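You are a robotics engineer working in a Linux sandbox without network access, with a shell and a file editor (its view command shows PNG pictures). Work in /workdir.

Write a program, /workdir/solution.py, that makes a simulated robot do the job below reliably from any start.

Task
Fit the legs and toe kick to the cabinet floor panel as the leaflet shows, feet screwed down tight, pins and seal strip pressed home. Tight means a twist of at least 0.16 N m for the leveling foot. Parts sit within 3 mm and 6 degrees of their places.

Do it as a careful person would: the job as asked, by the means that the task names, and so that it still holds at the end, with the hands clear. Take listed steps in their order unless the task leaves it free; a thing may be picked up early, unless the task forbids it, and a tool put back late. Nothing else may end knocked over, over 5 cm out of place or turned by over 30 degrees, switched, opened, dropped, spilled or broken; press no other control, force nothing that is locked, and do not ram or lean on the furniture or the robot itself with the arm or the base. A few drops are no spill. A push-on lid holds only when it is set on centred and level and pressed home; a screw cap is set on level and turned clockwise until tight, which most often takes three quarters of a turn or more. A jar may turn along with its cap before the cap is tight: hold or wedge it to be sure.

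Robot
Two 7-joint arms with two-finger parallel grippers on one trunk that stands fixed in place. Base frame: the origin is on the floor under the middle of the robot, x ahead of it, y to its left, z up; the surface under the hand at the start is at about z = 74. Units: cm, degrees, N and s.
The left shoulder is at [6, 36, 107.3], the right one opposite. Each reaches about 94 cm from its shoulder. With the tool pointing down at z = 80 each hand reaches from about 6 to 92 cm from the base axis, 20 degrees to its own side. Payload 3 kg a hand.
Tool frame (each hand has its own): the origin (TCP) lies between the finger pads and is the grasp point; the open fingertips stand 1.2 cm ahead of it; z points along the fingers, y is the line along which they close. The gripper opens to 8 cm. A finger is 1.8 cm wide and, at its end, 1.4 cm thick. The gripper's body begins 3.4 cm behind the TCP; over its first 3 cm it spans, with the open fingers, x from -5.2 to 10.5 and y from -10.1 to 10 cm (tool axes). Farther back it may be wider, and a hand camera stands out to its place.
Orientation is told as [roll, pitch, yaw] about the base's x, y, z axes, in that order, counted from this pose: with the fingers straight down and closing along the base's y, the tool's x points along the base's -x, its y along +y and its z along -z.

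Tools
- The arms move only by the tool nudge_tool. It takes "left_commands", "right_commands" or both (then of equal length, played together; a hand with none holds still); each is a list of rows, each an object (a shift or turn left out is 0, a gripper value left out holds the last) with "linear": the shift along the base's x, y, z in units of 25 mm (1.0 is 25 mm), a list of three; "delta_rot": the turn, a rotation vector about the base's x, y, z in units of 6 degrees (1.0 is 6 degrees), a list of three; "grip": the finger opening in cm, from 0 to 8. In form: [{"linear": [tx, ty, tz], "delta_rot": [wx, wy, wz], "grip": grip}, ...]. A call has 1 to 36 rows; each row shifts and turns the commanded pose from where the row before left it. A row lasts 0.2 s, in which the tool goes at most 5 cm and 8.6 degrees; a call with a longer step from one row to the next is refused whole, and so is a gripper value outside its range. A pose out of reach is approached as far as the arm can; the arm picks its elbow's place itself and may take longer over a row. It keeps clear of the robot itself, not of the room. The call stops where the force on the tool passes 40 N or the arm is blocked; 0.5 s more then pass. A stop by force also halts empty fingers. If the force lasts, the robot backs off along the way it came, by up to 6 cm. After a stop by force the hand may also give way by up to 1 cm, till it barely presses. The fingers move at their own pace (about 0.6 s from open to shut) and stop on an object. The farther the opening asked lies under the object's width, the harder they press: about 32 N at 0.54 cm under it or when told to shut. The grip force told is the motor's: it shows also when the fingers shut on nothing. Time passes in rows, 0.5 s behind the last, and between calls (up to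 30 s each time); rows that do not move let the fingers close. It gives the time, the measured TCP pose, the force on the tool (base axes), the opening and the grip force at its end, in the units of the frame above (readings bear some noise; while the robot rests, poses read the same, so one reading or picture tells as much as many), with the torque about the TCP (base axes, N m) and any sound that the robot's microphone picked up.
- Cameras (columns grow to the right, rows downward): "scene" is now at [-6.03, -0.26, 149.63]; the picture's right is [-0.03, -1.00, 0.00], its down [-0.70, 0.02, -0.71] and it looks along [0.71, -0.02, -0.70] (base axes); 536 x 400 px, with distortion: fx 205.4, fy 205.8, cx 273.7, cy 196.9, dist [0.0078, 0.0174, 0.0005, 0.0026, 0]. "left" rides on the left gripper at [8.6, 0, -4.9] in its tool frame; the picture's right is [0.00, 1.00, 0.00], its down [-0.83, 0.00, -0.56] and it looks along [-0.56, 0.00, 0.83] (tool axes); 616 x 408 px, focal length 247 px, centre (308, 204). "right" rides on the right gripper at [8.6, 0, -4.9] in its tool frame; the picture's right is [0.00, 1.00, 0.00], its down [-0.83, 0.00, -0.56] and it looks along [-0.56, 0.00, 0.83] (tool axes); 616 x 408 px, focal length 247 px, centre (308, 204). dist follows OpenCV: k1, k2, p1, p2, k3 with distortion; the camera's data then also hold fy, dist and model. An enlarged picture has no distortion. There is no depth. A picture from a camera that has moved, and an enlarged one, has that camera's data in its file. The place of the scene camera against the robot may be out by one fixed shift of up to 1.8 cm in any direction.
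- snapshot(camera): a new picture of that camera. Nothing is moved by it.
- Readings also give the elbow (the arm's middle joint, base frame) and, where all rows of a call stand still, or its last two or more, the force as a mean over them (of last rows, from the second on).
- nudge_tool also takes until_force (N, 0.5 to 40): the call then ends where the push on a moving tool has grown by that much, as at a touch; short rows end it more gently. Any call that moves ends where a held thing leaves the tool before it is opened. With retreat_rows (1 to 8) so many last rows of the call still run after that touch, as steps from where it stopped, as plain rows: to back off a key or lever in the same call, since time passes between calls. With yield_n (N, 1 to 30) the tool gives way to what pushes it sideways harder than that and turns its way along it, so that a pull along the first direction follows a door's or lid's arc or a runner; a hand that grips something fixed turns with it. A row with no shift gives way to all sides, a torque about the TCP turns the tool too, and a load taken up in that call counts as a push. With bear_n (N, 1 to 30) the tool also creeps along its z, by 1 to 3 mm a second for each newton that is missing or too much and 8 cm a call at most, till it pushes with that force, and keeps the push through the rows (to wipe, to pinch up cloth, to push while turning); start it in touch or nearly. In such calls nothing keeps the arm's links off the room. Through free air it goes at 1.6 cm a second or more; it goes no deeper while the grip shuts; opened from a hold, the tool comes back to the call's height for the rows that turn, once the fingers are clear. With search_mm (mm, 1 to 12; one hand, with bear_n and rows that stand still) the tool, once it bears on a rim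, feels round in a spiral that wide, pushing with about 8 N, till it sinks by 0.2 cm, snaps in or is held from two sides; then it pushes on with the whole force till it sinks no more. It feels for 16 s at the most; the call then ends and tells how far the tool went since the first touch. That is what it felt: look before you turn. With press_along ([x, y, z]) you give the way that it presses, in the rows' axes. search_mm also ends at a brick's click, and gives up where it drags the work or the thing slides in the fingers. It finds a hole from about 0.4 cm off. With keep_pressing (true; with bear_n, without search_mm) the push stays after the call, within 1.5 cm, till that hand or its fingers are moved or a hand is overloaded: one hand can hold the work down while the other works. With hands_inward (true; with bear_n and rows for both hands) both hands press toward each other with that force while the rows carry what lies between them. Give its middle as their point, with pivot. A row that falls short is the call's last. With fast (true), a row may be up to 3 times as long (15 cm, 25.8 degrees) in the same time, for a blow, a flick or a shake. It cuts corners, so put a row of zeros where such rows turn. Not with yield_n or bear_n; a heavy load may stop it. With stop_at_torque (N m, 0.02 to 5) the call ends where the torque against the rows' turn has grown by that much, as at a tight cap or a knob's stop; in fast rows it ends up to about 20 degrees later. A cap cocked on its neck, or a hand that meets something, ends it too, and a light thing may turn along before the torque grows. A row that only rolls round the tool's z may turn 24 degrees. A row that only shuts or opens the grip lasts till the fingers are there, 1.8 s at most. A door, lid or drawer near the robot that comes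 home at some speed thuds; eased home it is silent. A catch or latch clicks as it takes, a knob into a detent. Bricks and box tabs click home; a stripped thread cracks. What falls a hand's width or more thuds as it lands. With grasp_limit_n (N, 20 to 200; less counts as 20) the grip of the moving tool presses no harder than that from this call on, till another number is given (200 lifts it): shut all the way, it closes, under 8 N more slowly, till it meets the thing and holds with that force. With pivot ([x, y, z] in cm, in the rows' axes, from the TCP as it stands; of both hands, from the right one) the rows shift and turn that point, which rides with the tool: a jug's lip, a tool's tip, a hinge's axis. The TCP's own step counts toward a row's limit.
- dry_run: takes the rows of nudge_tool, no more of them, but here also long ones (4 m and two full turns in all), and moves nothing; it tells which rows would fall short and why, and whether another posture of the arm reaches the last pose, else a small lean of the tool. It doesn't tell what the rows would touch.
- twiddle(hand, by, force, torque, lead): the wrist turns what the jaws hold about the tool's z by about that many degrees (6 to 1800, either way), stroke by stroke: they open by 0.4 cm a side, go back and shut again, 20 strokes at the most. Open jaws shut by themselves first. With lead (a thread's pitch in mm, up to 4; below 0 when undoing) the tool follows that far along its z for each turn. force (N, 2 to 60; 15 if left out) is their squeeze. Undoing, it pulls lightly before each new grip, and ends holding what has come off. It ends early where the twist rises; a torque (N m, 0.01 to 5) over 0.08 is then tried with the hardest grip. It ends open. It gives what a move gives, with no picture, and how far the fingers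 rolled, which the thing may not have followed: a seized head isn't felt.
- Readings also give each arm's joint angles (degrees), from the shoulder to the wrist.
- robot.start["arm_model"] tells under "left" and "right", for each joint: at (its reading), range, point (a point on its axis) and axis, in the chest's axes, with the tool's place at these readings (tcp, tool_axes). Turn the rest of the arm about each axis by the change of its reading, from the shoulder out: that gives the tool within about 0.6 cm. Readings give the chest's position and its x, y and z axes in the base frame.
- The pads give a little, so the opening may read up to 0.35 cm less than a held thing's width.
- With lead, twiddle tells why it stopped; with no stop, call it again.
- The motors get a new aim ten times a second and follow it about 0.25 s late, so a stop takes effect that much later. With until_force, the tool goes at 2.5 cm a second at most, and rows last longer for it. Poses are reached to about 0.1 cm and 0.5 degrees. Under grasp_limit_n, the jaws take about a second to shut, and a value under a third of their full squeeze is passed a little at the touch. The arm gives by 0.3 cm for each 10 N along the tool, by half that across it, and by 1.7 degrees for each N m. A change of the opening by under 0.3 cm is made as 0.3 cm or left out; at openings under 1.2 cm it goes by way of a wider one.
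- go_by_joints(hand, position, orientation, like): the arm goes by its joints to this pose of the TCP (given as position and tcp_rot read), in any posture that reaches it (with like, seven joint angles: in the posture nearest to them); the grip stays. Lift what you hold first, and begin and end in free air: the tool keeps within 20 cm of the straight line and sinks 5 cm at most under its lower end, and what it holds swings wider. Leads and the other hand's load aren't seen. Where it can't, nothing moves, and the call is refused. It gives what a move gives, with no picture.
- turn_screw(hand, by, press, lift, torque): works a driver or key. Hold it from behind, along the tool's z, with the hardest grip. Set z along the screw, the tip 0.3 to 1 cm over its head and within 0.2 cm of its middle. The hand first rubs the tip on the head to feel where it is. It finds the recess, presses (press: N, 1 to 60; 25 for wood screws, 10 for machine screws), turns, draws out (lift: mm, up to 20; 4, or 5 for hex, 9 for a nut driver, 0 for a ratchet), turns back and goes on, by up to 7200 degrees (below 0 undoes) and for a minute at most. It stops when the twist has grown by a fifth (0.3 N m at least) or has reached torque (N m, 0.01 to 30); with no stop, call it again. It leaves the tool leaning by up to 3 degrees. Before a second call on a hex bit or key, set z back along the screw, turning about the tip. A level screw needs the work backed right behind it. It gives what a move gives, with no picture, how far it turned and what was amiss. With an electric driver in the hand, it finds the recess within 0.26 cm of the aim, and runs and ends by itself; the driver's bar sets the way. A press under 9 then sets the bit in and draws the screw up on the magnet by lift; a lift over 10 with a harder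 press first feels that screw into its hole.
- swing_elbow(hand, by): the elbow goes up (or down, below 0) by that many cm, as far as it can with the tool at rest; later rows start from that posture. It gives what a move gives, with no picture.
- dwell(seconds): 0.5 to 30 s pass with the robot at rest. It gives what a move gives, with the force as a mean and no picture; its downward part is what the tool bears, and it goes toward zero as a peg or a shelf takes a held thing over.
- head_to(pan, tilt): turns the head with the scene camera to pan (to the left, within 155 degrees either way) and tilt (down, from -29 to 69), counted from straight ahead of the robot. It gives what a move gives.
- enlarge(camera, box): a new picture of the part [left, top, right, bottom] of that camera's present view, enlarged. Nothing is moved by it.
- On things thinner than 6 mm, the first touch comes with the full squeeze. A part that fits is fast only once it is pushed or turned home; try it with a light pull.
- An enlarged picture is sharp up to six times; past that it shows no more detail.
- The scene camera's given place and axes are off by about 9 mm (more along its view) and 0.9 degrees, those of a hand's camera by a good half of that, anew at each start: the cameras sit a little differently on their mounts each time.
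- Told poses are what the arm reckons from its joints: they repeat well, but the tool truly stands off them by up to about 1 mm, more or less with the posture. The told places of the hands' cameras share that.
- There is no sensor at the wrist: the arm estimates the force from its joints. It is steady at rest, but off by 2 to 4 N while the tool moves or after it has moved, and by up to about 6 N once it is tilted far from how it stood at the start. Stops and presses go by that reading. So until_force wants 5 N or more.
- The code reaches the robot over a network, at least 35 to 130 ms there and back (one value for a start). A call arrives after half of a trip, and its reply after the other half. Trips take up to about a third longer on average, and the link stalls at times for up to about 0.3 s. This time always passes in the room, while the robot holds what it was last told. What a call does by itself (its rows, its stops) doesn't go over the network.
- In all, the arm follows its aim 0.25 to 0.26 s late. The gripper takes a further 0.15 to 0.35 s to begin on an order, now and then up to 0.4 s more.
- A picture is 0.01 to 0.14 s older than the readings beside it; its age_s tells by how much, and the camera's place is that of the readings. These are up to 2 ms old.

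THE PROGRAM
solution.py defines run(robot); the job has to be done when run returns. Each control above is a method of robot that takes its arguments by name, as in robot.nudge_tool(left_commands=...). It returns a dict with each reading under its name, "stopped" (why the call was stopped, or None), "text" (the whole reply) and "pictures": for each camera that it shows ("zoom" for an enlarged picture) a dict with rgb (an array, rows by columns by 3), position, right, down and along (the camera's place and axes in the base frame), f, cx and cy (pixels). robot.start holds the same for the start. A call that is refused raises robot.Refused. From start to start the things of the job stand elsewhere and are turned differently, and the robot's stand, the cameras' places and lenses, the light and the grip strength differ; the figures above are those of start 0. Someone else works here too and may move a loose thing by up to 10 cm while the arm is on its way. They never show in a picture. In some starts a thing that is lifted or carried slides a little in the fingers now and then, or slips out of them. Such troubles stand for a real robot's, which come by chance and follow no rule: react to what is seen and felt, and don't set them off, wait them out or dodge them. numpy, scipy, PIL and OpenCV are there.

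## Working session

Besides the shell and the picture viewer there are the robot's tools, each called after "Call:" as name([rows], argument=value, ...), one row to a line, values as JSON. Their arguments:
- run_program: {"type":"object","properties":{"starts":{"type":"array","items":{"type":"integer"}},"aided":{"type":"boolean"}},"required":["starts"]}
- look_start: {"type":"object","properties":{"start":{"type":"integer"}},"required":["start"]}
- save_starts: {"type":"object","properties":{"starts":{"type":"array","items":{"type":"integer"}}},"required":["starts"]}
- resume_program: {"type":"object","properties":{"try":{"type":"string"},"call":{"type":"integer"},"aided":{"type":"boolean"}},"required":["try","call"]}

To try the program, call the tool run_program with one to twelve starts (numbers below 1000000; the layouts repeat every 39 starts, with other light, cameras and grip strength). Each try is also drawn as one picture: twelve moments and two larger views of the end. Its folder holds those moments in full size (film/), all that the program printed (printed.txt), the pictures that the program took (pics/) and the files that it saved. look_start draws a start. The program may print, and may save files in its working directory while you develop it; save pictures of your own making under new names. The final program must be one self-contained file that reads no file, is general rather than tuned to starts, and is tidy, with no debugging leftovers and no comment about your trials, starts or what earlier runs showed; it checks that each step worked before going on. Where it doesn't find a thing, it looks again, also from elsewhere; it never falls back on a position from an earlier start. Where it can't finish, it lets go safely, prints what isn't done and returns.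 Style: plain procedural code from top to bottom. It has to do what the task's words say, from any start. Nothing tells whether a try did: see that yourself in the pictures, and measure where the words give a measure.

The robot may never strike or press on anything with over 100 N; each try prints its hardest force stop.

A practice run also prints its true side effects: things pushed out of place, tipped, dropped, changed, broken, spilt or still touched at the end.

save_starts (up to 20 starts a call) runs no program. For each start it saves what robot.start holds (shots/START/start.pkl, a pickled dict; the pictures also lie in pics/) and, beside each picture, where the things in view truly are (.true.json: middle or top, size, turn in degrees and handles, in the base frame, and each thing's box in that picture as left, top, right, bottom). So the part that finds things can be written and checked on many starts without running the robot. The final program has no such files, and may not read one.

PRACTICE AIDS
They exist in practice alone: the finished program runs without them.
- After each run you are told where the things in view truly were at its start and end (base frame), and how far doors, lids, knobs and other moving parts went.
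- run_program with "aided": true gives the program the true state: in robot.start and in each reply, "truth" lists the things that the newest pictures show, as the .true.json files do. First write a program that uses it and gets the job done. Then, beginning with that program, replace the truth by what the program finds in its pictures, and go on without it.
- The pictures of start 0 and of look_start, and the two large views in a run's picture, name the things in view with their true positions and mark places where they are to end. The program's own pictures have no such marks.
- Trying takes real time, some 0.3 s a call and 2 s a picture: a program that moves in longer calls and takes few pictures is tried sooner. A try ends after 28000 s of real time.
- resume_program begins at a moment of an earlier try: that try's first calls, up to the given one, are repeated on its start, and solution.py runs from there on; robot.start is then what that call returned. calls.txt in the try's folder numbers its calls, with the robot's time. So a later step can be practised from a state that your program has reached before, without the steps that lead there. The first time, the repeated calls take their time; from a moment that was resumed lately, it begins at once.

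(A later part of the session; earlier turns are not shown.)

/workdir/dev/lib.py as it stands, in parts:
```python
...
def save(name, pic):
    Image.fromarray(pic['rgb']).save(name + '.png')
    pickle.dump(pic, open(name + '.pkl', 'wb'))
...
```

Call:
run_program(starts=[1,2,3,4,5,6,7,8,9,10,11,12], aided=true)

```text
start 1: the program ran to its end; ended at 229 s after 163 calls; force stops 0; side effects: none; picture: runs/009_start1/film.png
truly, at the start (base frame, cm): cabinet floor panel middle [76.4, 0.2, 74.9], turned -90.0 degrees; leg socket middle [59.5, 34.4, 77.1], turned -90.0 degrees; cabinet leg middle [92.2, 40.6, 77.6], turned -110.0 degrees; leg socket middle [59.4, 22.9, 77.1], turned -90.0 degrees; cabinet leg middle [81.8, 35.8, 77.6], turned -69.0 degrees; leg socket middle [67.5, 34.4, 77.1], turned -90.0 degrees; cabinet leg middle [89.9, 29.8, 77.6], turned -77.0 degrees; leg socket middle [67.4, 22.9, 77.1], turned -90.0 degrees; cabinet leg middle [82.1, 21.4, 77.6], turned -53.0 degrees; toe kick clip middle [87.5, -34.9, 75.7], turned -71.0 degrees; toe kick clip middle [84.9, -44.0, 75.7], turned -83.0 degrees; toe kick board middle [70.3, -22.4, 78.7], turned 3.0 degrees; locking pin middle [74.5, 36.5, 76.3], turned -90.0 degrees; leveling foot middle [57.9, -35.3, 76.3], turned -86.0 degrees; locking pin middle [74.5, 31.0, 76.3], turned -90.0 degrees; leveling foot middle [58.5, -43.5, 76.3], turned -86.0 degrees
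truly, at the end (base frame, cm): cabinet floor panel middle [76.4, 0.2, 74.9], turned -90.0 degrees; leg socket middle [59.6, 34.2, 77.1], turned -91.0 degrees; cabinet leg middle [92.2, 40.6, 77.6], turned -110.0 degrees; leg socket middle [59.2, 22.8, 77.1], turned -101.0 degrees; cabinet leg middle [81.8, 35.8, 77.6], turned -67.0 degrees; leg socket middle [67.6, 34.2, 77.1], turned -91.0 degrees; cabinet leg middle [89.9, 29.8, 77.6], turned -77.0 degrees; leg socket middle [67.3, 22.8, 77.1], turned -97.0 degrees; cabinet leg middle [92.9, 26.8, 75.5], turned -53.0 degrees; toe kick clip middle [87.5, -34.9, 75.7], turned -71.0 degrees; toe kick clip middle [84.9, -44.0, 75.7], turned -83.0 degrees; toe kick board middle [70.3, -22.4, 78.7], turned 3.0 degrees; leveling foot middle [57.9, -35.3, 76.3], turned -86.0 degrees; locking pin middle [74.4, 30.7, 76.3], turned -123.0 degrees; leveling foot middle [58.5, -43.4, 76.3], turned -85.0 degrees; locking pin middle [74.4, 25.2, 76.3], turned -91.0 degrees
1 leg socket t 16.8 open 4.1 4.1 33.4 shift [-0.05 -0.02  0.07] 0 
2 leg socket t 42.5 open 4.1 4.1 33.0 shift [ 0.04 -0.03 -0.1 ] 0 
stopped stopped in row 7 (left hand): the force on the tool changed by as much as was asked; the commanded pose now lies on the row's line, as far along as the tool got
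3 cabinet leg t 69.1 open 2.95 2.95 33.5 shift [ 0.05 -0.05 -0.03] 0 
4 leg socket t 94.2 open 4.1 4.1 33.7 shift [ 0.01  0.01 -0.01] 0 
5 leg socket t 118.1 open 4.1 4.1 33.0 shift [ 0.06 -0.03  0.05] 0 
stopped stopped in row 2 (left hand): the held thing left the tool; the commanded pose is now the measured one
6 cabinet leg t 142.5 open 3.15 0.0 25.6 shift [28.92 26.91 -9.68] 90 SLIP
LOST cabinet leg 150.5
7 locking pin t 169.9 open 1.38 1.38 32.6 shift [0.   0.   0.06] 0 
8 locking pin t 195.5 open 1.38 1.38 33.0 shift [-0.04 -0.02  0.02] 0 
9 leveling foot t 219.9 open 4.67 4.67 33.3 shift [ 0.01 -0.07  0.06] 0

start 2: the program ran to its end; ended at 176 s after 127 calls; force stops 0; side effects: none; picture: runs/009_start2/film.png
truly, at the start (base frame, cm): cabinet floor panel middle [70.1, 1.2, 74.9], turned -85.0 degrees; leg socket middle [61.2, 38.0, 77.1], turned -93.0 degrees; cabinet leg middle [88.1, 43.0, 77.6], turned -91.0 degrees; leg socket middle [60.6, 26.5, 77.1], turned -93.0 degrees; cabinet leg middle [91.1, 34.2, 77.6], turned -69.0 degrees; leg socket middle [69.2, 37.6, 77.1], turned -93.0 degrees; cabinet leg middle [93.8, 25.0, 77.6], turned -90.0 degrees; leg socket middle [68.6, 26.1, 77.1], turned -93.0 degrees; cabinet leg middle [84.4, 21.6, 77.6], turned -69.0 degrees; toe kick clip middle [76.8, -34.3, 75.7], turned -58.0 degrees; toe kick clip middle [86.3, -37.3, 75.7], turned -118.0 degrees; toe kick board middle [71.9, -20.7, 78.7], turned -4.0 degrees; locking pin middle [76.3, 39.4, 76.3], turned -93.0 degrees; leveling foot middle [59.1, -33.7, 76.3], turned -99.0 degrees; locking pin middle [76.0, 33.9, 76.3], turned -93.0 degrees; leveling foot middle [57.7, -41.8, 76.3], turned -99.0 degrees
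truly, at the end (base frame, cm): cabinet floor panel middle [70.1, 1.2, 74.9], turned -85.0 degrees; leg socket middle [61.3, 38.0, 77.1], turned -93.0 degrees; cabinet leg middle [88.1, 43.0, 77.6], turned -91.0 degrees; leg socket middle [60.5, 26.5, 77.1], turned -95.0 degrees; cabinet leg middle [91.1, 34.2, 77.6], turned -69.0 degrees; leg socket middle [69.2, 37.6, 77.1], turned -93.0 degrees; cabinet leg middle [93.8, 25.0, 77.6], turned -90.0 degrees; leg socket middle [68.7, 26.2, 77.1], turned -93.0 degrees; cabinet leg middle [84.4, 21.6, 77.6], turned -69.0 degrees; toe kick clip middle [76.8, -34.3, 75.7], turned -58.0 degrees; toe kick clip middle [86.3, -37.3, 75.7], turned -118.0 degrees; toe kick board middle [71.9, -20.7, 78.7], turned -4.0 degrees; leveling foot middle [59.1, -33.7, 76.3], turned -99.0 degrees; locking pin middle [76.1, 33.9, 76.3], turned -93.0 degrees; leveling foot middle [57.7, -41.7, 76.3], turned -100.0 degrees; locking pin middle [75.8, 28.4, 76.3], turned -93.0 degrees
1 leg socket t 16.9 open 4.07 4.07 38.7 shift [ 0.08  0.03 -0.06] 0 
2 leg socket t 40.3 open 4.07 4.07 39.1 shift [ 0.01 -0.02  0.02] 0 
3 leg socket t 64.7 open 4.07 4.07 38.9 shift [-0.04 -0.07  0.01] 0 
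4 leg socket t 88.6 open 4.07 4.07 39.0 shift [ 0.01 -0.04  0.02] 0 
5 locking pin t 116.0 open 1.37 1.37 38.7 shift [ 0.03 -0.    0.07] 0 
6 locking pin t 140.7 open 1.37 1.37 38.8 shift [ 0.04 -0.02  0.1 ] 0 
7 leveling foot t 165.6 open 4.62 4.62 38.7 shift [-0.06 -0.05  0.02] 0 
stopped stopped in row 7 (right hand): the force on the tool changed by as much as was asked; the commanded pose now lies on the row's line, as far along as the tool got

start 3: the program ran to its end; ended at 230 s after 163 calls; force stops 0; side effects: none; picture: runs/009_start3/film.png
truly, at the start (base frame, cm): cabinet floor panel middle [71.2, -0.7, 74.9], turned -90.0 degrees; leg socket middle [57.9, 34.7, 77.1], turned -78.0 degrees; cabinet leg middle [89.1, 33.0, 77.6], turned -81.0 degrees; leg socket middle [60.4, 23.5, 77.1], turned -78.0 degrees; cabinet leg middle [82.5, 35.1, 77.6], turned -77.0 degrees; leg socket middle [65.7, 36.4, 77.1], turned -78.0 degrees; cabinet leg middle [82.4, 27.0, 77.6], turned -94.0 degrees; leg socket middle [68.2, 25.2, 77.1], turned -78.0 degrees; cabinet leg middle [83.9, 21.6, 77.6], turned -96.0 degrees; toe kick clip middle [86.8, -36.3, 75.7], turned -109.0 degrees; toe kick clip middle [78.7, -38.7, 75.7], turned -112.0 degrees; toe kick board middle [70.6, -22.7, 78.7], turned 1.0 degrees; locking pin middle [72.1, 40.0, 76.3], turned -78.0 degrees; leveling foot middle [59.3, -35.0, 76.3], turned -90.0 degrees; locking pin middle [73.3, 34.7, 76.3], turned -78.0 degrees; leveling foot middle [59.3, -43.2, 76.3], turned -90.0 degrees
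truly, at the end (base frame, cm): cabinet floor panel middle [71.2, -0.7, 74.9], turned -90.0 degrees; leg socket middle [57.9, 34.6, 77.1], turned -78.0 degrees; cabinet leg middle [89.1, 33.0, 77.6], turned -81.0 degrees; leg socket middle [60.4, 23.5, 77.1], turned -79.0 degrees; cabinet leg middle [82.5, 35.0, 77.6], turned -76.0 degrees; leg socket middle [65.7, 36.5, 77.1], turned -79.0 degrees; cabinet leg middle [82.4, 27.0, 77.6], turned -95.0 degrees; leg socket middle [68.1, 25.2, 77.1], turned -78.0 degrees; cabinet leg middle [83.9, 21.6, 77.6], turned -96.0 degrees; toe kick clip middle [86.8, -36.3, 75.7], turned -109.0 degrees; toe kick clip middle [78.7, -38.7, 75.7], turned -112.0 degrees; toe kick board middle [70.6, -22.7, 78.7], turned 1.0 degrees; leveling foot middle [59.3, -35.0, 76.3], turned -90.0 degrees; locking pin middle [73.2, 34.7, 76.3], turned -77.0 degrees; leveling foot middle [59.3, -43.2, 76.3], turned -90.0 degrees; locking pin middle [74.5, 29.3, 76.3], turned -78.0 degrees
1 leg socket t 19.1 open 4.03 4.03 38.1 shift [ 0.07 -0.03  0.01] 0 
2 leg socket t 45.0 open 4.03 4.03 38.4 shift [ 0.05 -0.05  0.09] 0 
stopped stopped in row 7 (left hand): the force on the tool changed by as much as was asked; the commanded pose now lies on the row's line, as far along as the tool got
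3 cabinet leg t 72.1 open 3.11 3.11 38.0 shift [-0.04 -0.03 -0.02] 0 
4 leg socket t 96.9 open 4.03 4.03 37.6 shift [-0.02  0.   -0.22] 1 SLIP
5 cabinet leg t 121.6 open 3.18 3.18 37.7 shift [ 0.08  0.03 -0.04] 0 
6 leg socket t 145.9 open 4.03 4.03 38.2 shift [-0.07  0.01  0.06] 0 
stopped stopped in row 7 (left hand): the force on the tool changed by as much as was asked; the commanded pose now lies on the row's line, as far along as the tool got
7 locking pin t 170.7 open 1.37 1.37 38.2 shift [ 0.06 -0.05  0.04] 0 
8 locking pin t 195.9 open 1.37 1.37 37.7 shift [-0.02 -0.02 -0.01] 0 
9 leveling foot t 220.8 open 4.7 4.7 38.1 shift [-0.01 -0.02  0.03] 0

start 4: the program ran to its end; ended at 235 s after 163 calls; force stops 0; side effects: none; picture: runs/009_start4/film.png
truly, at the start (base frame, cm): cabinet floor panel middle [72.8, 0.5, 74.9], turned -89.0 degrees; leg socket middle [59.7, 37.5, 77.1], turned -96.0 degrees; cabinet leg middle [89.2, 29.4, 77.6], turned -98.0 degrees; leg socket middle [58.5, 26.0, 77.1], turned -96.0 degrees; cabinet leg middle [82.1, 33.1, 77.6], turned -65.0 degrees; leg socket middle [67.7, 36.6, 77.1], turned -96.0 degrees; cabinet leg middle [93.5, 23.4, 77.6], turned -50.0 degrees; leg socket middle [66.4, 25.1, 77.1], turned -96.0 degrees; cabinet leg middle [82.7, 26.1, 77.6], turned -88.0 degrees; toe kick clip middle [79.5, -34.3, 75.7], turned -115.0 degrees; toe kick clip middle [77.7, -43.2, 75.7], turned -87.0 degrees; toe kick board middle [68.8, -22.7, 78.7], turned 1.0 degrees; locking pin middle [74.9, 37.9, 76.3], turned -96.0 degrees; leveling foot middle [58.5, -35.7, 76.3], turned -85.0 degrees; locking pin middle [74.3, 32.5, 76.3], turned -96.0 degrees; leveling foot middle [59.2, -43.9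, 76.3], turned -85.0 degrees
truly, at the end (base frame, cm): cabinet floor panel middle [72.8, 0.5, 74.9], turned -89.0 degrees; leg socket middle [59.7, 37.4, 77.1], turned -96.0 degrees; cabinet leg middle [89.2, 29.4, 77.6], turned -98.0 degrees; leg socket middle [58.4, 26.0, 77.1], turned -96.0 degrees; cabinet leg middle [81.9, 33.1, 77.6], turned -66.0 degrees; leg socket middle [67.7, 36.6, 77.1], turned -97.0 degrees; cabinet leg middle [93.5, 23.4, 77.6], turned -50.0 degrees; leg socket middle [66.4, 25.1, 77.1], turned -97.0 degrees; cabinet leg middle [82.7, 26.1, 77.6], turned -87.0 degrees; toe kick clip middle [79.5, -34.3, 75.7], turned -115.0 degrees; toe kick clip middle [77.7, -43.2, 75.7], turned -87.0 degrees; toe kick board middle [68.8, -22.7, 78.7], turned 1.0 degrees; leveling foot middle [58.5, -35.7, 76.3], turned -85.0 degrees; locking pin middle [74.3, 32.4, 76.3], turned -97.0 degrees; leveling foot middle [59.1, -43.9, 76.3], turned -85.0 degrees; locking pin middle [73.7, 27.0, 76.3], turned -96.0 degrees
1 leg socket t 19.4 open 4.06 4.06 33.4 shift [0.05 0.01 0.06] 0 
2 leg socket t 44.5 open 4.09 4.09 34.5 shift [ 0.03  0.03 -0.11] 0 
3 cabinet leg t 69.3 open 2.99 2.96 33.9 shift [-0.01  0.06  0.01] 0 
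4 leg socket t 96.0 open 4.09 4.09 33.7 shift [-0.09  0.03 -0.01] 0 
5 leg socket t 120.7 open 4.06 4.06 34.8 shift [-0.03  0.08 -0.04] 0 
6 cabinet leg t 145.9 open 3.19 3.19 34.2 shift [0.   0.05 0.03] 0 
7 locking pin t 173.0 open 1.36 1.36 34.3 shift [-0.09 -0.03  0.04] 0 
8 locking pin t 197.9 open 1.36 1.36 33.7 shift [-0.04  0.    0.03] 1 
9 leveling foot t 226.0 open 4.67 4.67 34.0 shift [-0.06  0.01  0.06] 0

start 5: the program ran to its end; ended at 203 s after 145 calls; force stops 0; side effects: none; picture: runs/009_start5/film.png
truly, at the start (base frame, cm): cabinet floor panel middle [71.5, -0.8, 74.9], turned -91.0 degrees; leg socket middle [58.5, 39.8, 77.1], turned -89.0 degrees; cabinet leg middle [92.2, 40.9, 77.6], turned -85.0 degrees; leg socket middle [58.7, 28.3, 77.1], turned -89.0 degrees; cabinet leg middle [88.3, 34.7, 77.6], turned -56.0 degrees; leg socket middle [66.5, 39.9, 77.1], turned -89.0 degrees; cabinet leg middle [93.5, 24.3, 77.6], turned -54.0 degrees; leg socket middle [66.7, 28.4, 77.1], turned -89.0 degrees; cabinet leg middle [82.9, 25.0, 77.6], turned -85.0 degrees; toe kick clip middle [77.2, -35.5, 75.7], turned -70.0 degrees; toe kick clip middle [85.9, -44.6, 75.7], turned -91.0 degrees; toe kick board middle [73.9, -22.0, 78.7], turned -5.0 degrees; locking pin middle [73.4, 42.2, 76.3], turned -89.0 degrees; leveling foot middle [59.0, -35.1, 76.3], turned -85.0 degrees; locking pin middle [73.5, 36.7, 76.3], turned -89.0 degrees; leveling foot middle [59.8, -43.2, 76.3], turned -85.0 degrees
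truly, at the end (base frame, cm): cabinet floor panel middle [71.5, -0.8, 74.9], turned -91.0 degrees; leg socket middle [58.4, 39.8, 77.1], turned -89.0 degrees; cabinet leg middle [92.2, 40.9, 77.6], turned -85.0 degrees; leg socket middle [58.8, 28.2, 77.1], turned -89.0 degrees; cabinet leg middle [88.3, 34.7, 77.6], turned -56.0 degrees; leg socket middle [66.4, 39.8, 77.1], turned -89.0 degrees; cabinet leg middle [93.5, 24.3, 77.6], turned -54.0 degrees; leg socket middle [66.7, 28.3, 77.1], turned -89.0 degrees; cabinet leg middle [83.0, 25.1, 77.6], turned -85.0 degrees; toe kick clip middle [77.2, -35.5, 75.7], turned -70.0 degrees; toe kick clip middle [85.9, -44.6, 75.7], turned -91.0 degrees; toe kick board middle [73.9, -22.0, 78.7], turned -5.0 degrees; locking pin middle [67.2, 13.9, 77.3], turned -76.0 degrees; leveling foot middle [59.0, -35.1, 76.3], turned -85.0 degrees; locking pin middle [73.6, 36.7, 76.3], turned -89.0 degrees; leveling foot middle [59.8, -43.3, 76.3], turned -85.0 degrees
1 leg socket t 17.7 open 4.1 4.1 33.1 shift [-0.07  0.   -0.09] 0 
2 leg socket t 42.5 open 4.1 4.1 32.7 shift [ 0.03  0.03 -0.02] 0 
3 leg socket t 66.9 open 4.1 4.1 33.4 shift [-0.05  0.03  0.05] 0 
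stopped stopped in row 7 (left hand): the force on the tool changed by as much as was asked; the commanded pose now lies on the row's line, as far along as the tool got
4 leg socket t 92.3 open 4.1 4.1 32.6 shift [0.05 0.06 0.09] 0 
stopped stopped in row 7 (left hand): the force on the tool changed by as much as was asked; the commanded pose now lies on the row's line, as far along as the tool got
5 cabinet leg t 116.1 open 3.19 3.19 32.8 shift [-0.02  0.01  0.  ] 0 
6 locking pin t 142.8 open 1.39 1.39 32.6 shift [-0.01  0.01  0.04] 0 
stopped stopped in row 5 (left hand): the held thing left the tool; the commanded pose is now the measured one
LOST locking pin 151.1
7 locking pin t 169.0 open 1.39 1.39 32.9 shift [ 0.05 -0.    0.07] 0 
8 leveling foot t 194.0 open 4.67 4.67 33.4 shift [-0.07 -0.06  0.02] 0

start 6: the program ran to its end; ended at 193 s after 145 calls; force stops 0; side effects: none; picture: runs/009_start6/film.png
truly, at the start (base frame, cm): cabinet floor panel middle [72.7, 1.3, 74.9], turned -86.0 degrees; leg socket middle [61.1, 36.3, 77.1], turned -85.0 degrees; cabinet leg middle [93.1, 32.9, 77.6], turned -60.0 degrees; leg socket middle [62.1, 24.8, 77.1], turned -85.0 degrees; cabinet leg middle [91.8, 25.6, 77.6], turned -110.0 degrees; leg socket middle [69.1, 36.9, 77.1], turned -85.0 degrees; cabinet leg middle [83.3, 31.7, 77.6], turned -92.0 degrees; leg socket middle [70.1, 25.5, 77.1], turned -85.0 degrees; cabinet leg middle [84.1, 22.2, 77.6], turned -77.0 degrees; toe kick clip middle [90.0, -34.6, 75.7], turned -84.0 degrees; toe kick clip middle [77.2, -41.3, 75.7], turned -81.0 degrees; toe kick board middle [74.4, -22.1, 78.7], turned -3.0 degrees; locking pin middle [75.9, 39.7, 76.3], turned -85.0 degrees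; leveling foot middle [58.0, -35.1, 76.3], turned -96.0 degrees; locking pin middle [76.4, 34.2, 76.3], turned -85.0 degrees; leveling foot middle [57.1, -43.3, 76.3], turned -96.0 degrees
truly, at the end (base frame, cm): cabinet floor panel middle [72.7, 1.3, 74.9], turned -86.0 degrees; leg socket middle [61.2, 36.3, 77.1], turned -85.0 degrees; cabinet leg middle [93.1, 32.9, 77.6], turned -60.0 degrees; leg socket middle [62.1, 24.8, 77.1], turned -85.0 degrees; cabinet leg middle [91.8, 25.6, 77.6], turned -110.0 degrees; leg socket middle [69.1, 36.8, 77.1], turned -85.0 degrees; cabinet leg middle [76.6, 9.1, 77.3], turned -95.0 degrees; leg socket middle [70.1, 25.5, 77.1], turned -85.0 degrees; cabinet leg middle [84.1, 22.2, 77.6], turned -77.0 degrees; toe kick clip middle [90.0, -34.6, 75.7], turned -84.0 degrees; toe kick clip middle [77.2, -41.3, 75.7], turned -81.0 degrees; toe kick board middle [74.4, -22.1, 78.7], turned -3.0 degrees; leveling foot middle [58.0, -35.1, 76.3], turned -96.0 degrees; locking pin middle [76.4, 34.2, 76.3], turned -85.0 degrees; leveling foot middle [57.1, -43.2, 76.3], turned -96.0 degrees; locking pin middle [76.8, 28.7, 76.3], turned -85.0 degrees
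1 leg socket t 16.3 open 4.07 4.07 34.7 shift [ 0.08 -0.01 -0.07] 0 
2 leg socket t 41.5 open 4.07 4.07 35.4 shift [ 0.08  0.02 -0.08] 0 
3 leg socket t 65.1 open 4.07 4.07 34.4 shift [-0.03  0.08  0.04] 0 
4 cabinet leg t 89.3 open 3.2 3.2 35.0 shift [ 0.03  0.08 -0.01] 0 
stopped stopped in row 5 (left hand): the held thing left the tool; the commanded pose is now the measured one
LOST cabinet leg 95.4
5 leg socket t 112.9 open 4.08 4.07 35.0 shift [-0.04 -0.06  0.09] 0 
6 locking pin t 136.6 open 1.36 1.36 34.8 shift [-0.03 -0.04 -0.02] 0 
7 locking pin t 160.2 open 1.36 1.35 35.2 shift [-0.01 -0.05  0.  ] 0 
8 leveling foot t 184.2 open 4.66 4.66 34.7 shift [-0.07  0.03 -0.02] 0

start 7: the program ran to its end; ended at 239 s after 163 calls; force stops 0; side effects: none; picture: runs/009_start7/film.png
truly, at the start (base frame, cm): cabinet floor panel middle [72.7, -0.3, 74.9], turned -96.0 degrees; leg socket middle [58.0, 35.3, 77.1], turned -86.0 degrees; cabinet leg middle [82.0, 39.3, 77.6], turned -86.0 degrees; leg socket middle [58.8, 23.8, 77.1], turned -86.0 degrees; cabinet leg middle [91.8, 27.5, 77.6], turned -103.0 degrees; leg socket middle [66.0, 35.9, 77.1], turned -86.0 degrees; cabinet leg middle [84.1, 31.5, 77.6], turned -59.0 degrees; leg socket middle [66.8, 24.4, 77.1], turned -86.0 degrees; cabinet leg middle [86.5, 24.4, 77.6], turned -85.0 degrees; toe kick clip middle [79.4, -33.1, 75.7], turned -89.0 degrees; toe kick clip middle [90.7, -38.7, 75.7], turned -93.0 degrees; toe kick board middle [71.4, -21.8, 78.7], turned 3.0 degrees; locking pin middle [72.8, 38.5, 76.3], turned -86.0 degrees; leveling foot middle [62.4, -33.8, 76.3], turned -94.0 degrees; locking pin middle [73.2, 33.0, 76.3], turned -86.0 degrees; leveling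 foot middle [61.9, -42.0, 76.3], turned -94.0 degrees
truly, at the end (base frame, cm): cabinet floor panel middle [72.7, -0.3, 74.9], turned -96.0 degrees; leg socket middle [58.0, 35.6, 77.1], turned -86.0 degrees; cabinet leg middle [81.9, 39.3, 77.6], turned -85.0 degrees; leg socket middle [58.9, 24.1, 77.1], turned -85.0 degrees; cabinet leg middle [91.8, 27.5, 77.6], turned -103.0 degrees; leg socket middle [65.9, 36.1, 77.1], turned -85.0 degrees; cabinet leg middle [84.2, 31.5, 77.6], turned -60.0 degrees; leg socket middle [66.9, 24.9, 77.1], turned -85.0 degrees; cabinet leg middle [86.5, 24.4, 77.6], turned -85.0 degrees; toe kick clip middle [79.4, -33.1, 75.7], turned -89.0 degrees; toe kick clip middle [90.7, -38.7, 75.7], turned -93.0 degrees; toe kick board middle [71.4, -21.8, 78.7], turned 3.0 degrees; leveling foot middle [62.4, -33.8, 76.3], turned -93.0 degrees; locking pin middle [73.2, 33.5, 76.3], turned -94.0 degrees; leveling foot middle [61.9, -42.0, 76.3], turned -94.0 degrees; locking pin middle [73.6, 27.9, 76.3], turned -85.0 degrees
1 leg socket t 17.3 open 4.08 4.08 31.7 shift [ 0.05  0.03 -0.02] 0 
2 cabinet leg t 45.1 open 3.2 3.2 31.8 shift [-0.05 -0.09 -0.03] 0 
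3 leg socket t 73.6 open 4.08 4.08 32.1 shift [-0.   -0.11  0.05] 0 
4 leg socket t 100.8 open 4.08 4.08 31.6 shift [ 0.02 -0.01 -0.03] 0 
5 cabinet leg t 125.8 open 3.09 3.07 31.9 shift [ 0.07 -0.02 -0.01] 0 
6 leg socket t 152.7 open 4.08 4.08 31.6 shift [-0.06 -0.08 -0.06] 0 
7 locking pin t 177.3 open 1.38 1.38 31.5 shift [0.03 0.04 0.04] 0 
8 locking pin t 204.1 open 1.38 1.38 32.1 shift [ 0.03 -0.07  0.03] 0 
9 leveling foot t 229.2 open 4.68 4.68 32.6 shift [-0.1   0.05  0.02] 0

start 8: the program ran to its end; ended at 258 s after 181 calls; force stops 0; side effects: none; picture: runs/009_start8/film.png
truly, at the start (base frame, cm): cabinet floor panel middle [69.6, 1.6, 74.9], turned -94.0 degrees; leg socket middle [57.8, 37.9, 77.1], turned -88.0 degrees; cabinet leg middle [91.0, 38.0, 77.6], turned -88.0 degrees; leg socket middle [58.3, 26.4, 77.1], turned -88.0 degrees; cabinet leg middle [79.8, 34.5, 77.6], turned -60.0 degrees; leg socket middle [65.8, 38.3, 77.1], turned -88.0 degrees; cabinet leg middle [80.2, 28.1, 77.6], turned -98.0 degrees; leg socket middle [66.2, 26.8, 77.1], turned -88.0 degrees; cabinet leg middle [80.4, 21.6, 77.6], turned -79.0 degrees; toe kick clip middle [87.7, -33.6, 75.7], turned -74.0 degrees; toe kick clip middle [75.2, -34.7, 75.7], turned -89.0 degrees; toe kick board middle [72.1, -20.9, 78.7], turned 3.0 degrees; locking pin middle [72.7, 40.7, 76.3], turned -88.0 degrees; leveling foot middle [57.0, -35.9, 76.3], turned -87.0 degrees; locking pin middle [72.9, 35.2, 76.3], turned -88.0 degrees; leveling foot middle [57.4, -44.1, 76.3], turned -87.0 degrees
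truly, at the end (base frame, cm): cabinet floor panel middle [69.6, 1.6, 74.9], turned -94.0 degrees; leg socket middle [62.5, 10.7, 77.5], turned -65.0 degrees; cabinet leg middle [91.0, 38.0, 77.6], turned -88.0 degrees; leg socket middle [58.3, 26.4, 77.1], turned -88.0 degrees; cabinet leg middle [79.8, 34.5, 77.6], turned -62.0 degrees; leg socket middle [65.8, 38.3, 77.1], turned -87.0 degrees; cabinet leg middle [80.3, 28.0, 77.6], turned -98.0 degrees; leg socket middle [66.2, 26.8, 77.1], turned -88.0 degrees; cabinet leg middle [80.3, 21.6, 77.6], turned -78.0 degrees; toe kick clip middle [87.7, -33.6, 75.7], turned -74.0 degrees; toe kick clip middle [75.2, -34.7, 75.7], turned -89.0 degrees; toe kick board middle [72.1, -20.9, 78.7], turned 3.0 degrees; leveling foot middle [57.0, -35.9, 76.3], turned -87.0 degrees; locking pin middle [72.9, 35.2, 76.3], turned -87.0 degrees; leveling foot middle [57.5, -44.2, 76.3], turned -87.0 degrees; leveling foot middle [65.5, -35.5, 76.3], turned -87.0 degrees
1 leg socket t 17.7 open 4.11 4.11 31.7 shift [-0.01 -0.02  0.04] 0 
stopped stopped in row 5 (left hand): the held thing left the tool; the commanded pose is now the measured one
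LOST leg socket 23.9
2 leg socket t 42.0 open 4.11 4.11 32.2 shift [-0.06 -0.04 -0.1 ] 0 
3 cabinet leg t 67.6 open 3.07 3.07 31.9 shift [-0.05  0.07 -0.05] 0 
4 leg socket t 95.8 open 4.11 4.11 31.8 shift [-0.01  0.   -0.09] 0 
5 cabinet leg t 120.9 open 3.18 3.18 31.9 shift [0.06 0.04 0.03] 0 
6 leg socket t 147.7 open 4.11 4.11 32.1 shift [-0.01 -0.05  0.01] 0 
7 cabinet leg t 171.3 open 3.15 3.15 31.9 shift [-0.    0.03  0.  ] 0 
8 locking pin t 199.0 open 1.37 1.37 31.9 shift [-0.02 -0.09 -0.03] 0 
9 locking pin t 225.2 open 1.37 1.37 32.0 shift [-0.03  0.03  0.04] 0 
10 leveling foot t 249.1 open 4.66 4.66 32.2 shift [-0.01 -0.05  0.02] 0 
stopped stopped in row 7 (right hand): the force on the tool changed by as much as was asked; the commanded pose now lies on the row's line, as far along as the tool got

start 9: the program ran to its end; ended at 224 s after 163 calls; force stops 0; side effects: none; picture: runs/009_start9/film.png
truly, at the start (base frame, cm): cabinet floor panel middle [75.6, -0.9, 74.9], turned -87.0 degrees; leg socket middle [58.4, 36.5, 77.1], turned -94.0 degrees; cabinet leg middle [92.3, 36.5, 77.6], turned -124.0 degrees; leg socket middle [57.6, 25.1, 77.1], turned -94.0 degrees; cabinet leg middle [89.4, 30.5, 77.6], turned -112.0 degrees; leg socket middle [66.4, 36.0, 77.1], turned -94.0 degrees; cabinet leg middle [81.3, 30.6, 77.6], turned -103.0 degrees; leg socket middle [65.6, 24.5, 77.1], turned -94.0 degrees; cabinet leg middle [82.4, 23.2, 77.6], turned -86.0 degrees; toe kick clip middle [80.8, -35.6, 75.7], turned -89.0 degrees; toe kick clip middle [84.4, -43.6, 75.7], turned -103.0 degrees; toe kick board middle [71.2, -22.0, 78.7], turned -2.0 degrees; locking pin middle [73.5, 37.7, 76.3], turned -94.0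 degrees; leveling foot middle [60.0, -35.9, 76.3], turned -90.0 degrees; locking pin middle [73.2, 32.2, 76.3], turned -94.0 degrees; leveling foot middle [59.9, -44.1, 76.3], turned -90.0 degrees
truly, at the end (base frame, cm): cabinet floor panel middle [75.6, -0.9, 74.9], turned -87.0 degrees; leg socket middle [58.4, 36.5, 77.1], turned -94.0 degrees; cabinet leg middle [92.3, 36.5, 77.6], turned -124.0 degrees; leg socket middle [57.5, 25.1, 77.1], turned -94.0 degrees; cabinet leg middle [89.4, 30.5, 77.6], turned -112.0 degrees; leg socket middle [66.3, 36.0, 77.1], turned -94.0 degrees; cabinet leg middle [81.3, 30.5, 77.6], turned -105.0 degrees; leg socket middle [65.6, 24.5, 77.1], turned -94.0 degrees; cabinet leg middle [82.4, 23.2, 77.6], turned -86.0 degrees; toe kick clip middle [80.8, -35.6, 75.7], turned -89.0 degrees; toe kick clip middle [84.4, -43.6, 75.7], turned -103.0 degrees; toe kick board middle [71.2, -22.0, 78.7], turned -2.0 degrees; leveling foot middle [60.0, -35.9, 76.3], turned -91.0 degrees; locking pin middle [73.0, 32.2, 76.3], turned -94.0 degrees; leveling foot middle [60.0, -44.1, 76.3], turned -90.0 degrees; locking pin middle [72.8, 26.7, 76.3], turned -94.0 degrees
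1 leg socket t 17.5 open 4.08 4.08 38.0 shift [-0.07 -0.03  0.05] 0 
2 leg socket t 43.6 open 4.08 4.08 38.0 shift [-0.03 -0.03 -0.01] 0 
3 leg socket t 68.2 open 4.08 4.08 37.8 shift [-0.09  0.06  0.08] 0 
4 cabinet leg t 91.7 open 3.1 3.1 38.1 shift [ 0.   -0.01 -0.03] 1 
5 leg socket t 116.0 open 4.08 4.08 38.6 shift [0.   0.08 0.05] 0 
6 cabinet leg t 140.5 open 3.18 3.18 37.9 shift [-0.04  0.01  0.02] 0 
7 locking pin t 165.3 open 1.36 1.36 37.5 shift [0.03 0.08 0.03] 0 
8 locking pin t 190.0 open 1.36 1.36 38.2 shift [0.   0.08 0.01] 0 
9 leveling foot t 213.7 open 4.68 4.68 38.1 shift [ 0.02 -0.05  0.06] 0

start 10: the program ran to its end; ended at 226 s after 163 calls; force stops 0; side effects: none; picture: runs/009_start10/film.png
truly, at the start (base frame, cm): cabinet floor panel middle [73.7, -0.7, 74.9], turned -84.0 degrees; leg socket middle [59.6, 38.6, 77.1], turned -84.0 degrees; cabinet leg middle [83.7, 42.9, 77.6], turned -106.0 degrees; leg socket middle [60.8, 27.2, 77.1], turned -84.0 degrees; cabinet leg middle [94.8, 28.9, 77.6], turned -126.0 degrees; leg socket middle [67.6, 39.4, 77.1], turned -84.0 degrees; cabinet leg middle [83.5, 31.5, 77.6], turned -78.0 degrees; leg socket middle [68.8, 28.0, 77.1], turned -84.0 degrees; cabinet leg middle [84.9, 22.2, 77.6], turned -91.0 degrees; toe kick clip middle [82.9, -34.9, 75.7], turned -78.0 degrees; toe kick clip middle [90.8, -35.8, 75.7], turned -74.0 degrees; toe kick board middle [72.7, -22.1, 78.7], turned 0.0 degrees; locking pin middle [74.4, 42.3, 76.3], turned -84.0 degrees; leveling foot middle [61.4, -34.4, 76.3], turned -88.0 degrees; locking pin middle [74.9, 36.8, 76.3], turned -84.0 degrees; leveling foot middle [61.8, -42.6, 76.3], turned -88.0 degrees
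truly, at the end (base frame, cm): cabinet floor panel middle [73.7, -0.7, 74.9], turned -84.0 degrees; leg socket middle [59.7, 38.6, 77.1], turned -84.0 degrees; cabinet leg middle [83.7, 42.8, 77.6], turned -108.0 degrees; leg socket middle [60.8, 27.2, 77.1], turned -84.0 degrees; cabinet leg middle [94.8, 28.9, 77.6], turned -126.0 degrees; leg socket middle [67.6, 39.4, 77.1], turned -85.0 degrees; cabinet leg middle [83.4, 31.5, 77.6], turned -77.0 degrees; leg socket middle [68.8, 28.0, 77.1], turned -84.0 degrees; cabinet leg middle [84.9, 22.2, 77.6], turned -91.0 degrees; toe kick clip middle [82.9, -34.9, 75.7], turned -78.0 degrees; toe kick clip middle [90.8, -35.8, 75.7], turned -74.0 degrees; toe kick board middle [72.7, -22.1, 78.7], turned 0.0 degrees; leveling foot middle [61.5, -34.4, 76.3], turned -88.0 degrees; locking pin middle [74.9, 36.8, 76.3], turned -64.0 degrees; leveling foot middle [61.7, -42.5, 76.3], turned -84.0 degrees; leveling foot middle [69.9, -34.1, 76.3], turned -88.0 degrees
1 leg socket t 19.0 open 4.06 4.06 33.1 shift [0.09 0.03 0.01] 0 
2 cabinet leg t 45.6 open 3.04 3.04 32.7 shift [-0.03 -0.01 -0.03] 0 
3 leg socket t 70.5 open 4.06 4.06 33.0 shift [-0.04 -0.02 -0.05] 0 
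stopped stopped in row 7 (left hand): the force on the tool changed by as much as was asked; the commanded pose now lies on the row's line, as far along as the tool got
4 leg socket t 94.8 open 4.06 4.06 33.0 shift [-0.03  0.04  0.03] 0 
5 cabinet leg t 119.3 open 3.14 3.14 33.1 shift [-0.03 -0.03 -0.04] 0 
6 leg socket t 143.7 open 4.06 4.06 33.1 shift [-0.05 -0.03 -0.05] 0 
7 locking pin t 168.8 open 1.34 1.34 32.9 shift [0.02 0.03 0.05] 0 
8 locking pin t 192.6 open 1.38 1.34 32.5 shift [ 0.04 -0.02  0.08] 0 
9 leveling foot t 217.3 open 4.7 4.7 33.2 shift [ 0.   -0.06  0.02] 0

start 11: the program ran to its end; ended at 229 s after 163 calls; force stops 0; side effects: none; picture: runs/009_start11/film.png
truly, at the start (base frame, cm): cabinet floor panel middle [71.0, 0.5, 74.9], turned -91.0 degrees; leg socket middle [59.1, 37.1, 77.1], turned -91.0 degrees; cabinet leg middle [85.2, 42.3, 77.6], turned -120.0 degrees; leg socket middle [58.9, 25.6, 77.1], turned -91.0 degrees; cabinet leg middle [83.0, 33.1, 77.6], turned -86.0 degrees; leg socket middle [67.1, 36.9, 77.1], turned -91.0 degrees; cabinet leg middle [89.5, 21.1, 77.6], turned -72.0 degrees; leg socket middle [66.9, 25.4, 77.1], turned -91.0 degrees; cabinet leg middle [80.2, 24.7, 77.6], turned -91.0 degrees; toe kick clip middle [84.1, -34.5, 75.7], turned -107.0 degrees; toe kick clip middle [84.6, -41.7, 75.7], turned -89.0 degrees; toe kick board middle [73.2, -22.0, 78.7], turned -5.0 degrees; locking pin middle [74.1, 39.0, 76.3], turned -91.0 degrees; leveling foot middle [58.3, -34.2, 76.3], turned -96.0 degrees; locking pin middle [74.0, 33.5, 76.3], turned -91.0 degrees; leveling foot middle [57.4, -42.3, 76.3], turned -96.0 degrees
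truly, at the end (base frame, cm): cabinet floor panel middle [71.0, 0.5, 74.9], turned -91.0 degrees; leg socket middle [59.2, 37.2, 77.1], turned -91.0 degrees; cabinet leg middle [85.2, 42.3, 77.6], turned -120.0 degrees; leg socket middle [59.0, 25.7, 77.1], turned -91.0 degrees; cabinet leg middle [82.8, 33.1, 77.6], turned -85.0 degrees; leg socket middle [67.0, 37.0, 77.1], turned -91.0 degrees; cabinet leg middle [89.5, 21.1, 77.6], turned -72.0 degrees; leg socket middle [66.8, 25.5, 77.1], turned -91.0 degrees; cabinet leg middle [80.1, 24.8, 77.6], turned -92.0 degrees; toe kick clip middle [84.1, -34.5, 75.7], turned -107.0 degrees; toe kick clip middle [84.6, -41.7, 75.7], turned -89.0 degrees; toe kick board middle [73.2, -22.0, 78.7], turned -5.0 degrees; leveling foot middle [58.3, -34.2, 76.3], turned -96.0 degrees; locking pin middle [74.0, 33.5, 76.3], turned -91.0 degrees; leveling foot middle [57.5, -42.3, 76.3], turned -102.0 degrees; locking pin middle [74.0, 28.0, 76.3], turned -91.0 degrees
1 leg socket t 17.9 open 4.09 4.09 39.2 shift [0.03 0.01 0.07] 0 
2 leg socket t 42.3 open 4.09 4.09 39.4 shift [ 0.1  -0.04 -0.07] 0 
3 cabinet leg t 66.8 open 3.19 3.19 38.8 shift [ 0.02 -0.06  0.04] 0 
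4 leg socket t 92.6 open 4.09 4.09 39.2 shift [-0.04 -0.01  0.05] 0 
5 leg socket t 120.5 open 4.09 4.09 38.5 shift [0.03 0.03 0.08] 0 
6 cabinet leg t 146.4 open 3.2 3.2 39.0 shift [-0.01  0.06  0.01] 0 
7 locking pin t 170.7 open 1.37 1.37 39.4 shift [ 0.04 -0.05  0.03] 0 
8 locking pin t 194.4 open 1.37 1.37 38.6 shift [ 0.06 -0.12  0.02] 0 
9 leveling foot t 219.7 open 4.64 4.63 38.0 shift [-0.02 -0.02  0.01] 0

start 12: the program ran to its end; ended at 199 s after 145 calls; force stops 0; side effects: none; picture: runs/009_start12/film.png
truly, at the start (base frame, cm): cabinet floor panel middle [72.7, 1.3, 74.9], turned -93.0 degrees; leg socket middle [59.6, 38.3, 77.1], turned -97.0 degrees; cabinet leg middle [95.3, 36.9, 77.6], turned -53.0 degrees; leg socket middle [58.3, 26.9, 77.1], turned -97.0 degrees; cabinet leg middle [90.7, 26.3, 77.6], turned -81.0 degrees; leg socket middle [67.5, 37.4, 77.1], turned -97.0 degrees; cabinet leg middle [84.7, 27.6, 77.6], turned -108.0 degrees; leg socket middle [66.2, 25.9, 77.1], turned -97.0 degrees; cabinet leg middle [82.9, 21.4, 77.6], turned -102.0 degrees; toe kick clip middle [77.7, -32.7, 75.7], turned -86.0 degrees; toe kick clip middle [84.4, -43.9, 75.7], turned -86.0 degrees; toe kick board middle [70.2, -20.8, 78.7], turned 1.0 degrees; locking pin middle [74.7, 38.7, 76.3], turned -97.0 degrees; leveling foot middle [59.2, -35.9, 76.3], turned -84.0 degrees; locking pin middle [74.1, 33.2, 76.3], turned -97.0 degrees; leveling foot middle [60.1, -44.0, 76.3], turned -84.0 degrees
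truly, at the end (base frame, cm): cabinet floor panel middle [72.7, 1.3, 74.9], turned -93.0 degrees; leg socket middle [62.9, 7.7, 77.5], turned -103.0 degrees; cabinet leg middle [95.3, 36.9, 77.6], turned -53.0 degrees; leg socket middle [58.2, 26.9, 77.1], turned -96.0 degrees; cabinet leg middle [90.7, 26.3, 77.6], turned -81.0 degrees; leg socket middle [67.5, 37.5, 77.1], turned -97.0 degrees; cabinet leg middle [84.7, 27.6, 77.6], turned -108.0 degrees; leg socket middle [66.1, 25.9, 77.1], turned -96.0 degrees; cabinet leg middle [82.9, 21.3, 77.6], turned -102.0 degrees; toe kick clip middle [77.7, -32.7, 75.7], turned -86.0 degrees; toe kick clip middle [84.4, -43.9, 75.7], turned -86.0 degrees; toe kick board middle [70.2, -20.8, 78.7], turned 1.0 degrees; leveling foot middle [59.2, -35.9, 76.3], turned -84.0 degrees; locking pin middle [74.2, 33.2, 76.3], turned -97.0 degrees; leveling foot middle [60.1, -44.1, 76.3], turned -84.0 degrees; locking pin middle [73.5, 27.8, 76.3], turned -97.0 degrees
stopped stopped in row 9 (left hand): the held thing left the tool; the commanded pose is now the measured one
1 leg socket t 17.3 open 4.09 0.0 18.0 shift [-1.01  8.91 -9.12] 0 SLIP
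LOST leg socket 23.9
2 leg socket t 40.6 open 4.09 4.09 31.4 shift [-0.02  0.03  0.  ] 0 
3 leg socket t 67.8 open 4.06 4.06 31.0 shift [0.09 0.   0.08] 0 
4 leg socket t 92.8 open 4.09 4.09 30.9 shift [0.03 0.04 0.09] 0 
5 cabinet leg t 117.6 open 3.11 3.11 31.0 shift [-0.02  0.02  0.  ] 0 
6 locking pin t 141.5 open 1.36 1.36 30.7 shift [ 0.06 -0.06  0.06] 0 
stopped stopped in row 7 (left hand): the force on the tool changed by as much as was asked; the commanded pose now lies on the row's line, as far along as the tool got
7 locking pin t 165.0 open 1.36 1.36 31.3 shift [ 0.02 -0.07  0.07] 0 
8 leveling foot t 189.1 open 4.65 4.65 31.0 shift [ 0.02 -0.02  0.06] 0
```

```bash
cd /workdir/runs; ls 009_start5/film | head -20; for s in 1 5 6 8 12; do echo $s; grep -n -B1 -A1 "left the tool" 009_start$s/printed.txt | cut -c1-60; done; sed -n 95,106p 009_start1/calls.txt; python3 - <<'EOF'
from PIL import Image
import glob
ims=[]
for s,f in ((1,'07_b'),(5,'07_b'),(6,'05_b'),(8,'02_b'),(12,'01_b'),(12,'02_b')):
    ims.append(Image.open(f'009_start{s}/{f}.png').rotate(180))
M=Image.new('RGB',(616*3,408*2))
for k,i in enumerate(ims): M.paste(i,((k%3)*616,(k//3)*408))
M.save('/tmp/m.png')
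EOF
```

```text
00_0s.png
01_19s.png
02_31s.png
03_49s.png
04_68s.png
05_79s.png
06_99s.png
07_112s.png
08_134s.png
09_159s.png
10_178s.png
11_203s.png
1
6-5 leg socket t 118.1 open 4.1 4.1 33.0 shift [ 0.06 -0.03 
7:stopped stopped in row 2 (left hand): the held thing left 
8-6 cabinet leg t 142.5 open 3.15 0.0 25.6 shift [28.92 26.9
5
8-6 locking pin t 142.8 open 1.39 1.39 32.6 shift [-0.01  0.
9:stopped stopped in row 5 (left hand): the held thing left 
10-LOST locking pin 151.1
6
4-4 cabinet leg t 89.3 open 3.2 3.2 35.0 shift [ 0.03  0.08 
5:stopped stopped in row 5 (left hand): the held thing left 
6-LOST cabinet leg 95.4
8
1-1 leg socket t 17.7 open 4.11 4.11 31.7 shift [-0.01 -0.02
2:stopped stopped in row 5 (left hand): the held thing left 
3-LOST leg socket 23.9
12
1:stopped stopped in row 9 (left hand): the held thing left 
2-1 leg socket t 17.3 open 4.09 0.0 18.0 shift [-1.01  8.91 
95 131.4 s nudge_tool
96 133.2 s nudge_tool
97 133.3 s snapshot
98 134.9 s nudge_tool
99 136.1 s nudge_tool
100 138.1 s nudge_tool
101 138.9 s nudge_tool
102 142.5 s dwell
103 142.6 s snapshot
104 143.6 s nudge_tool
105 146.4 s nudge_tool
106 147.7 s nudge_tool
```

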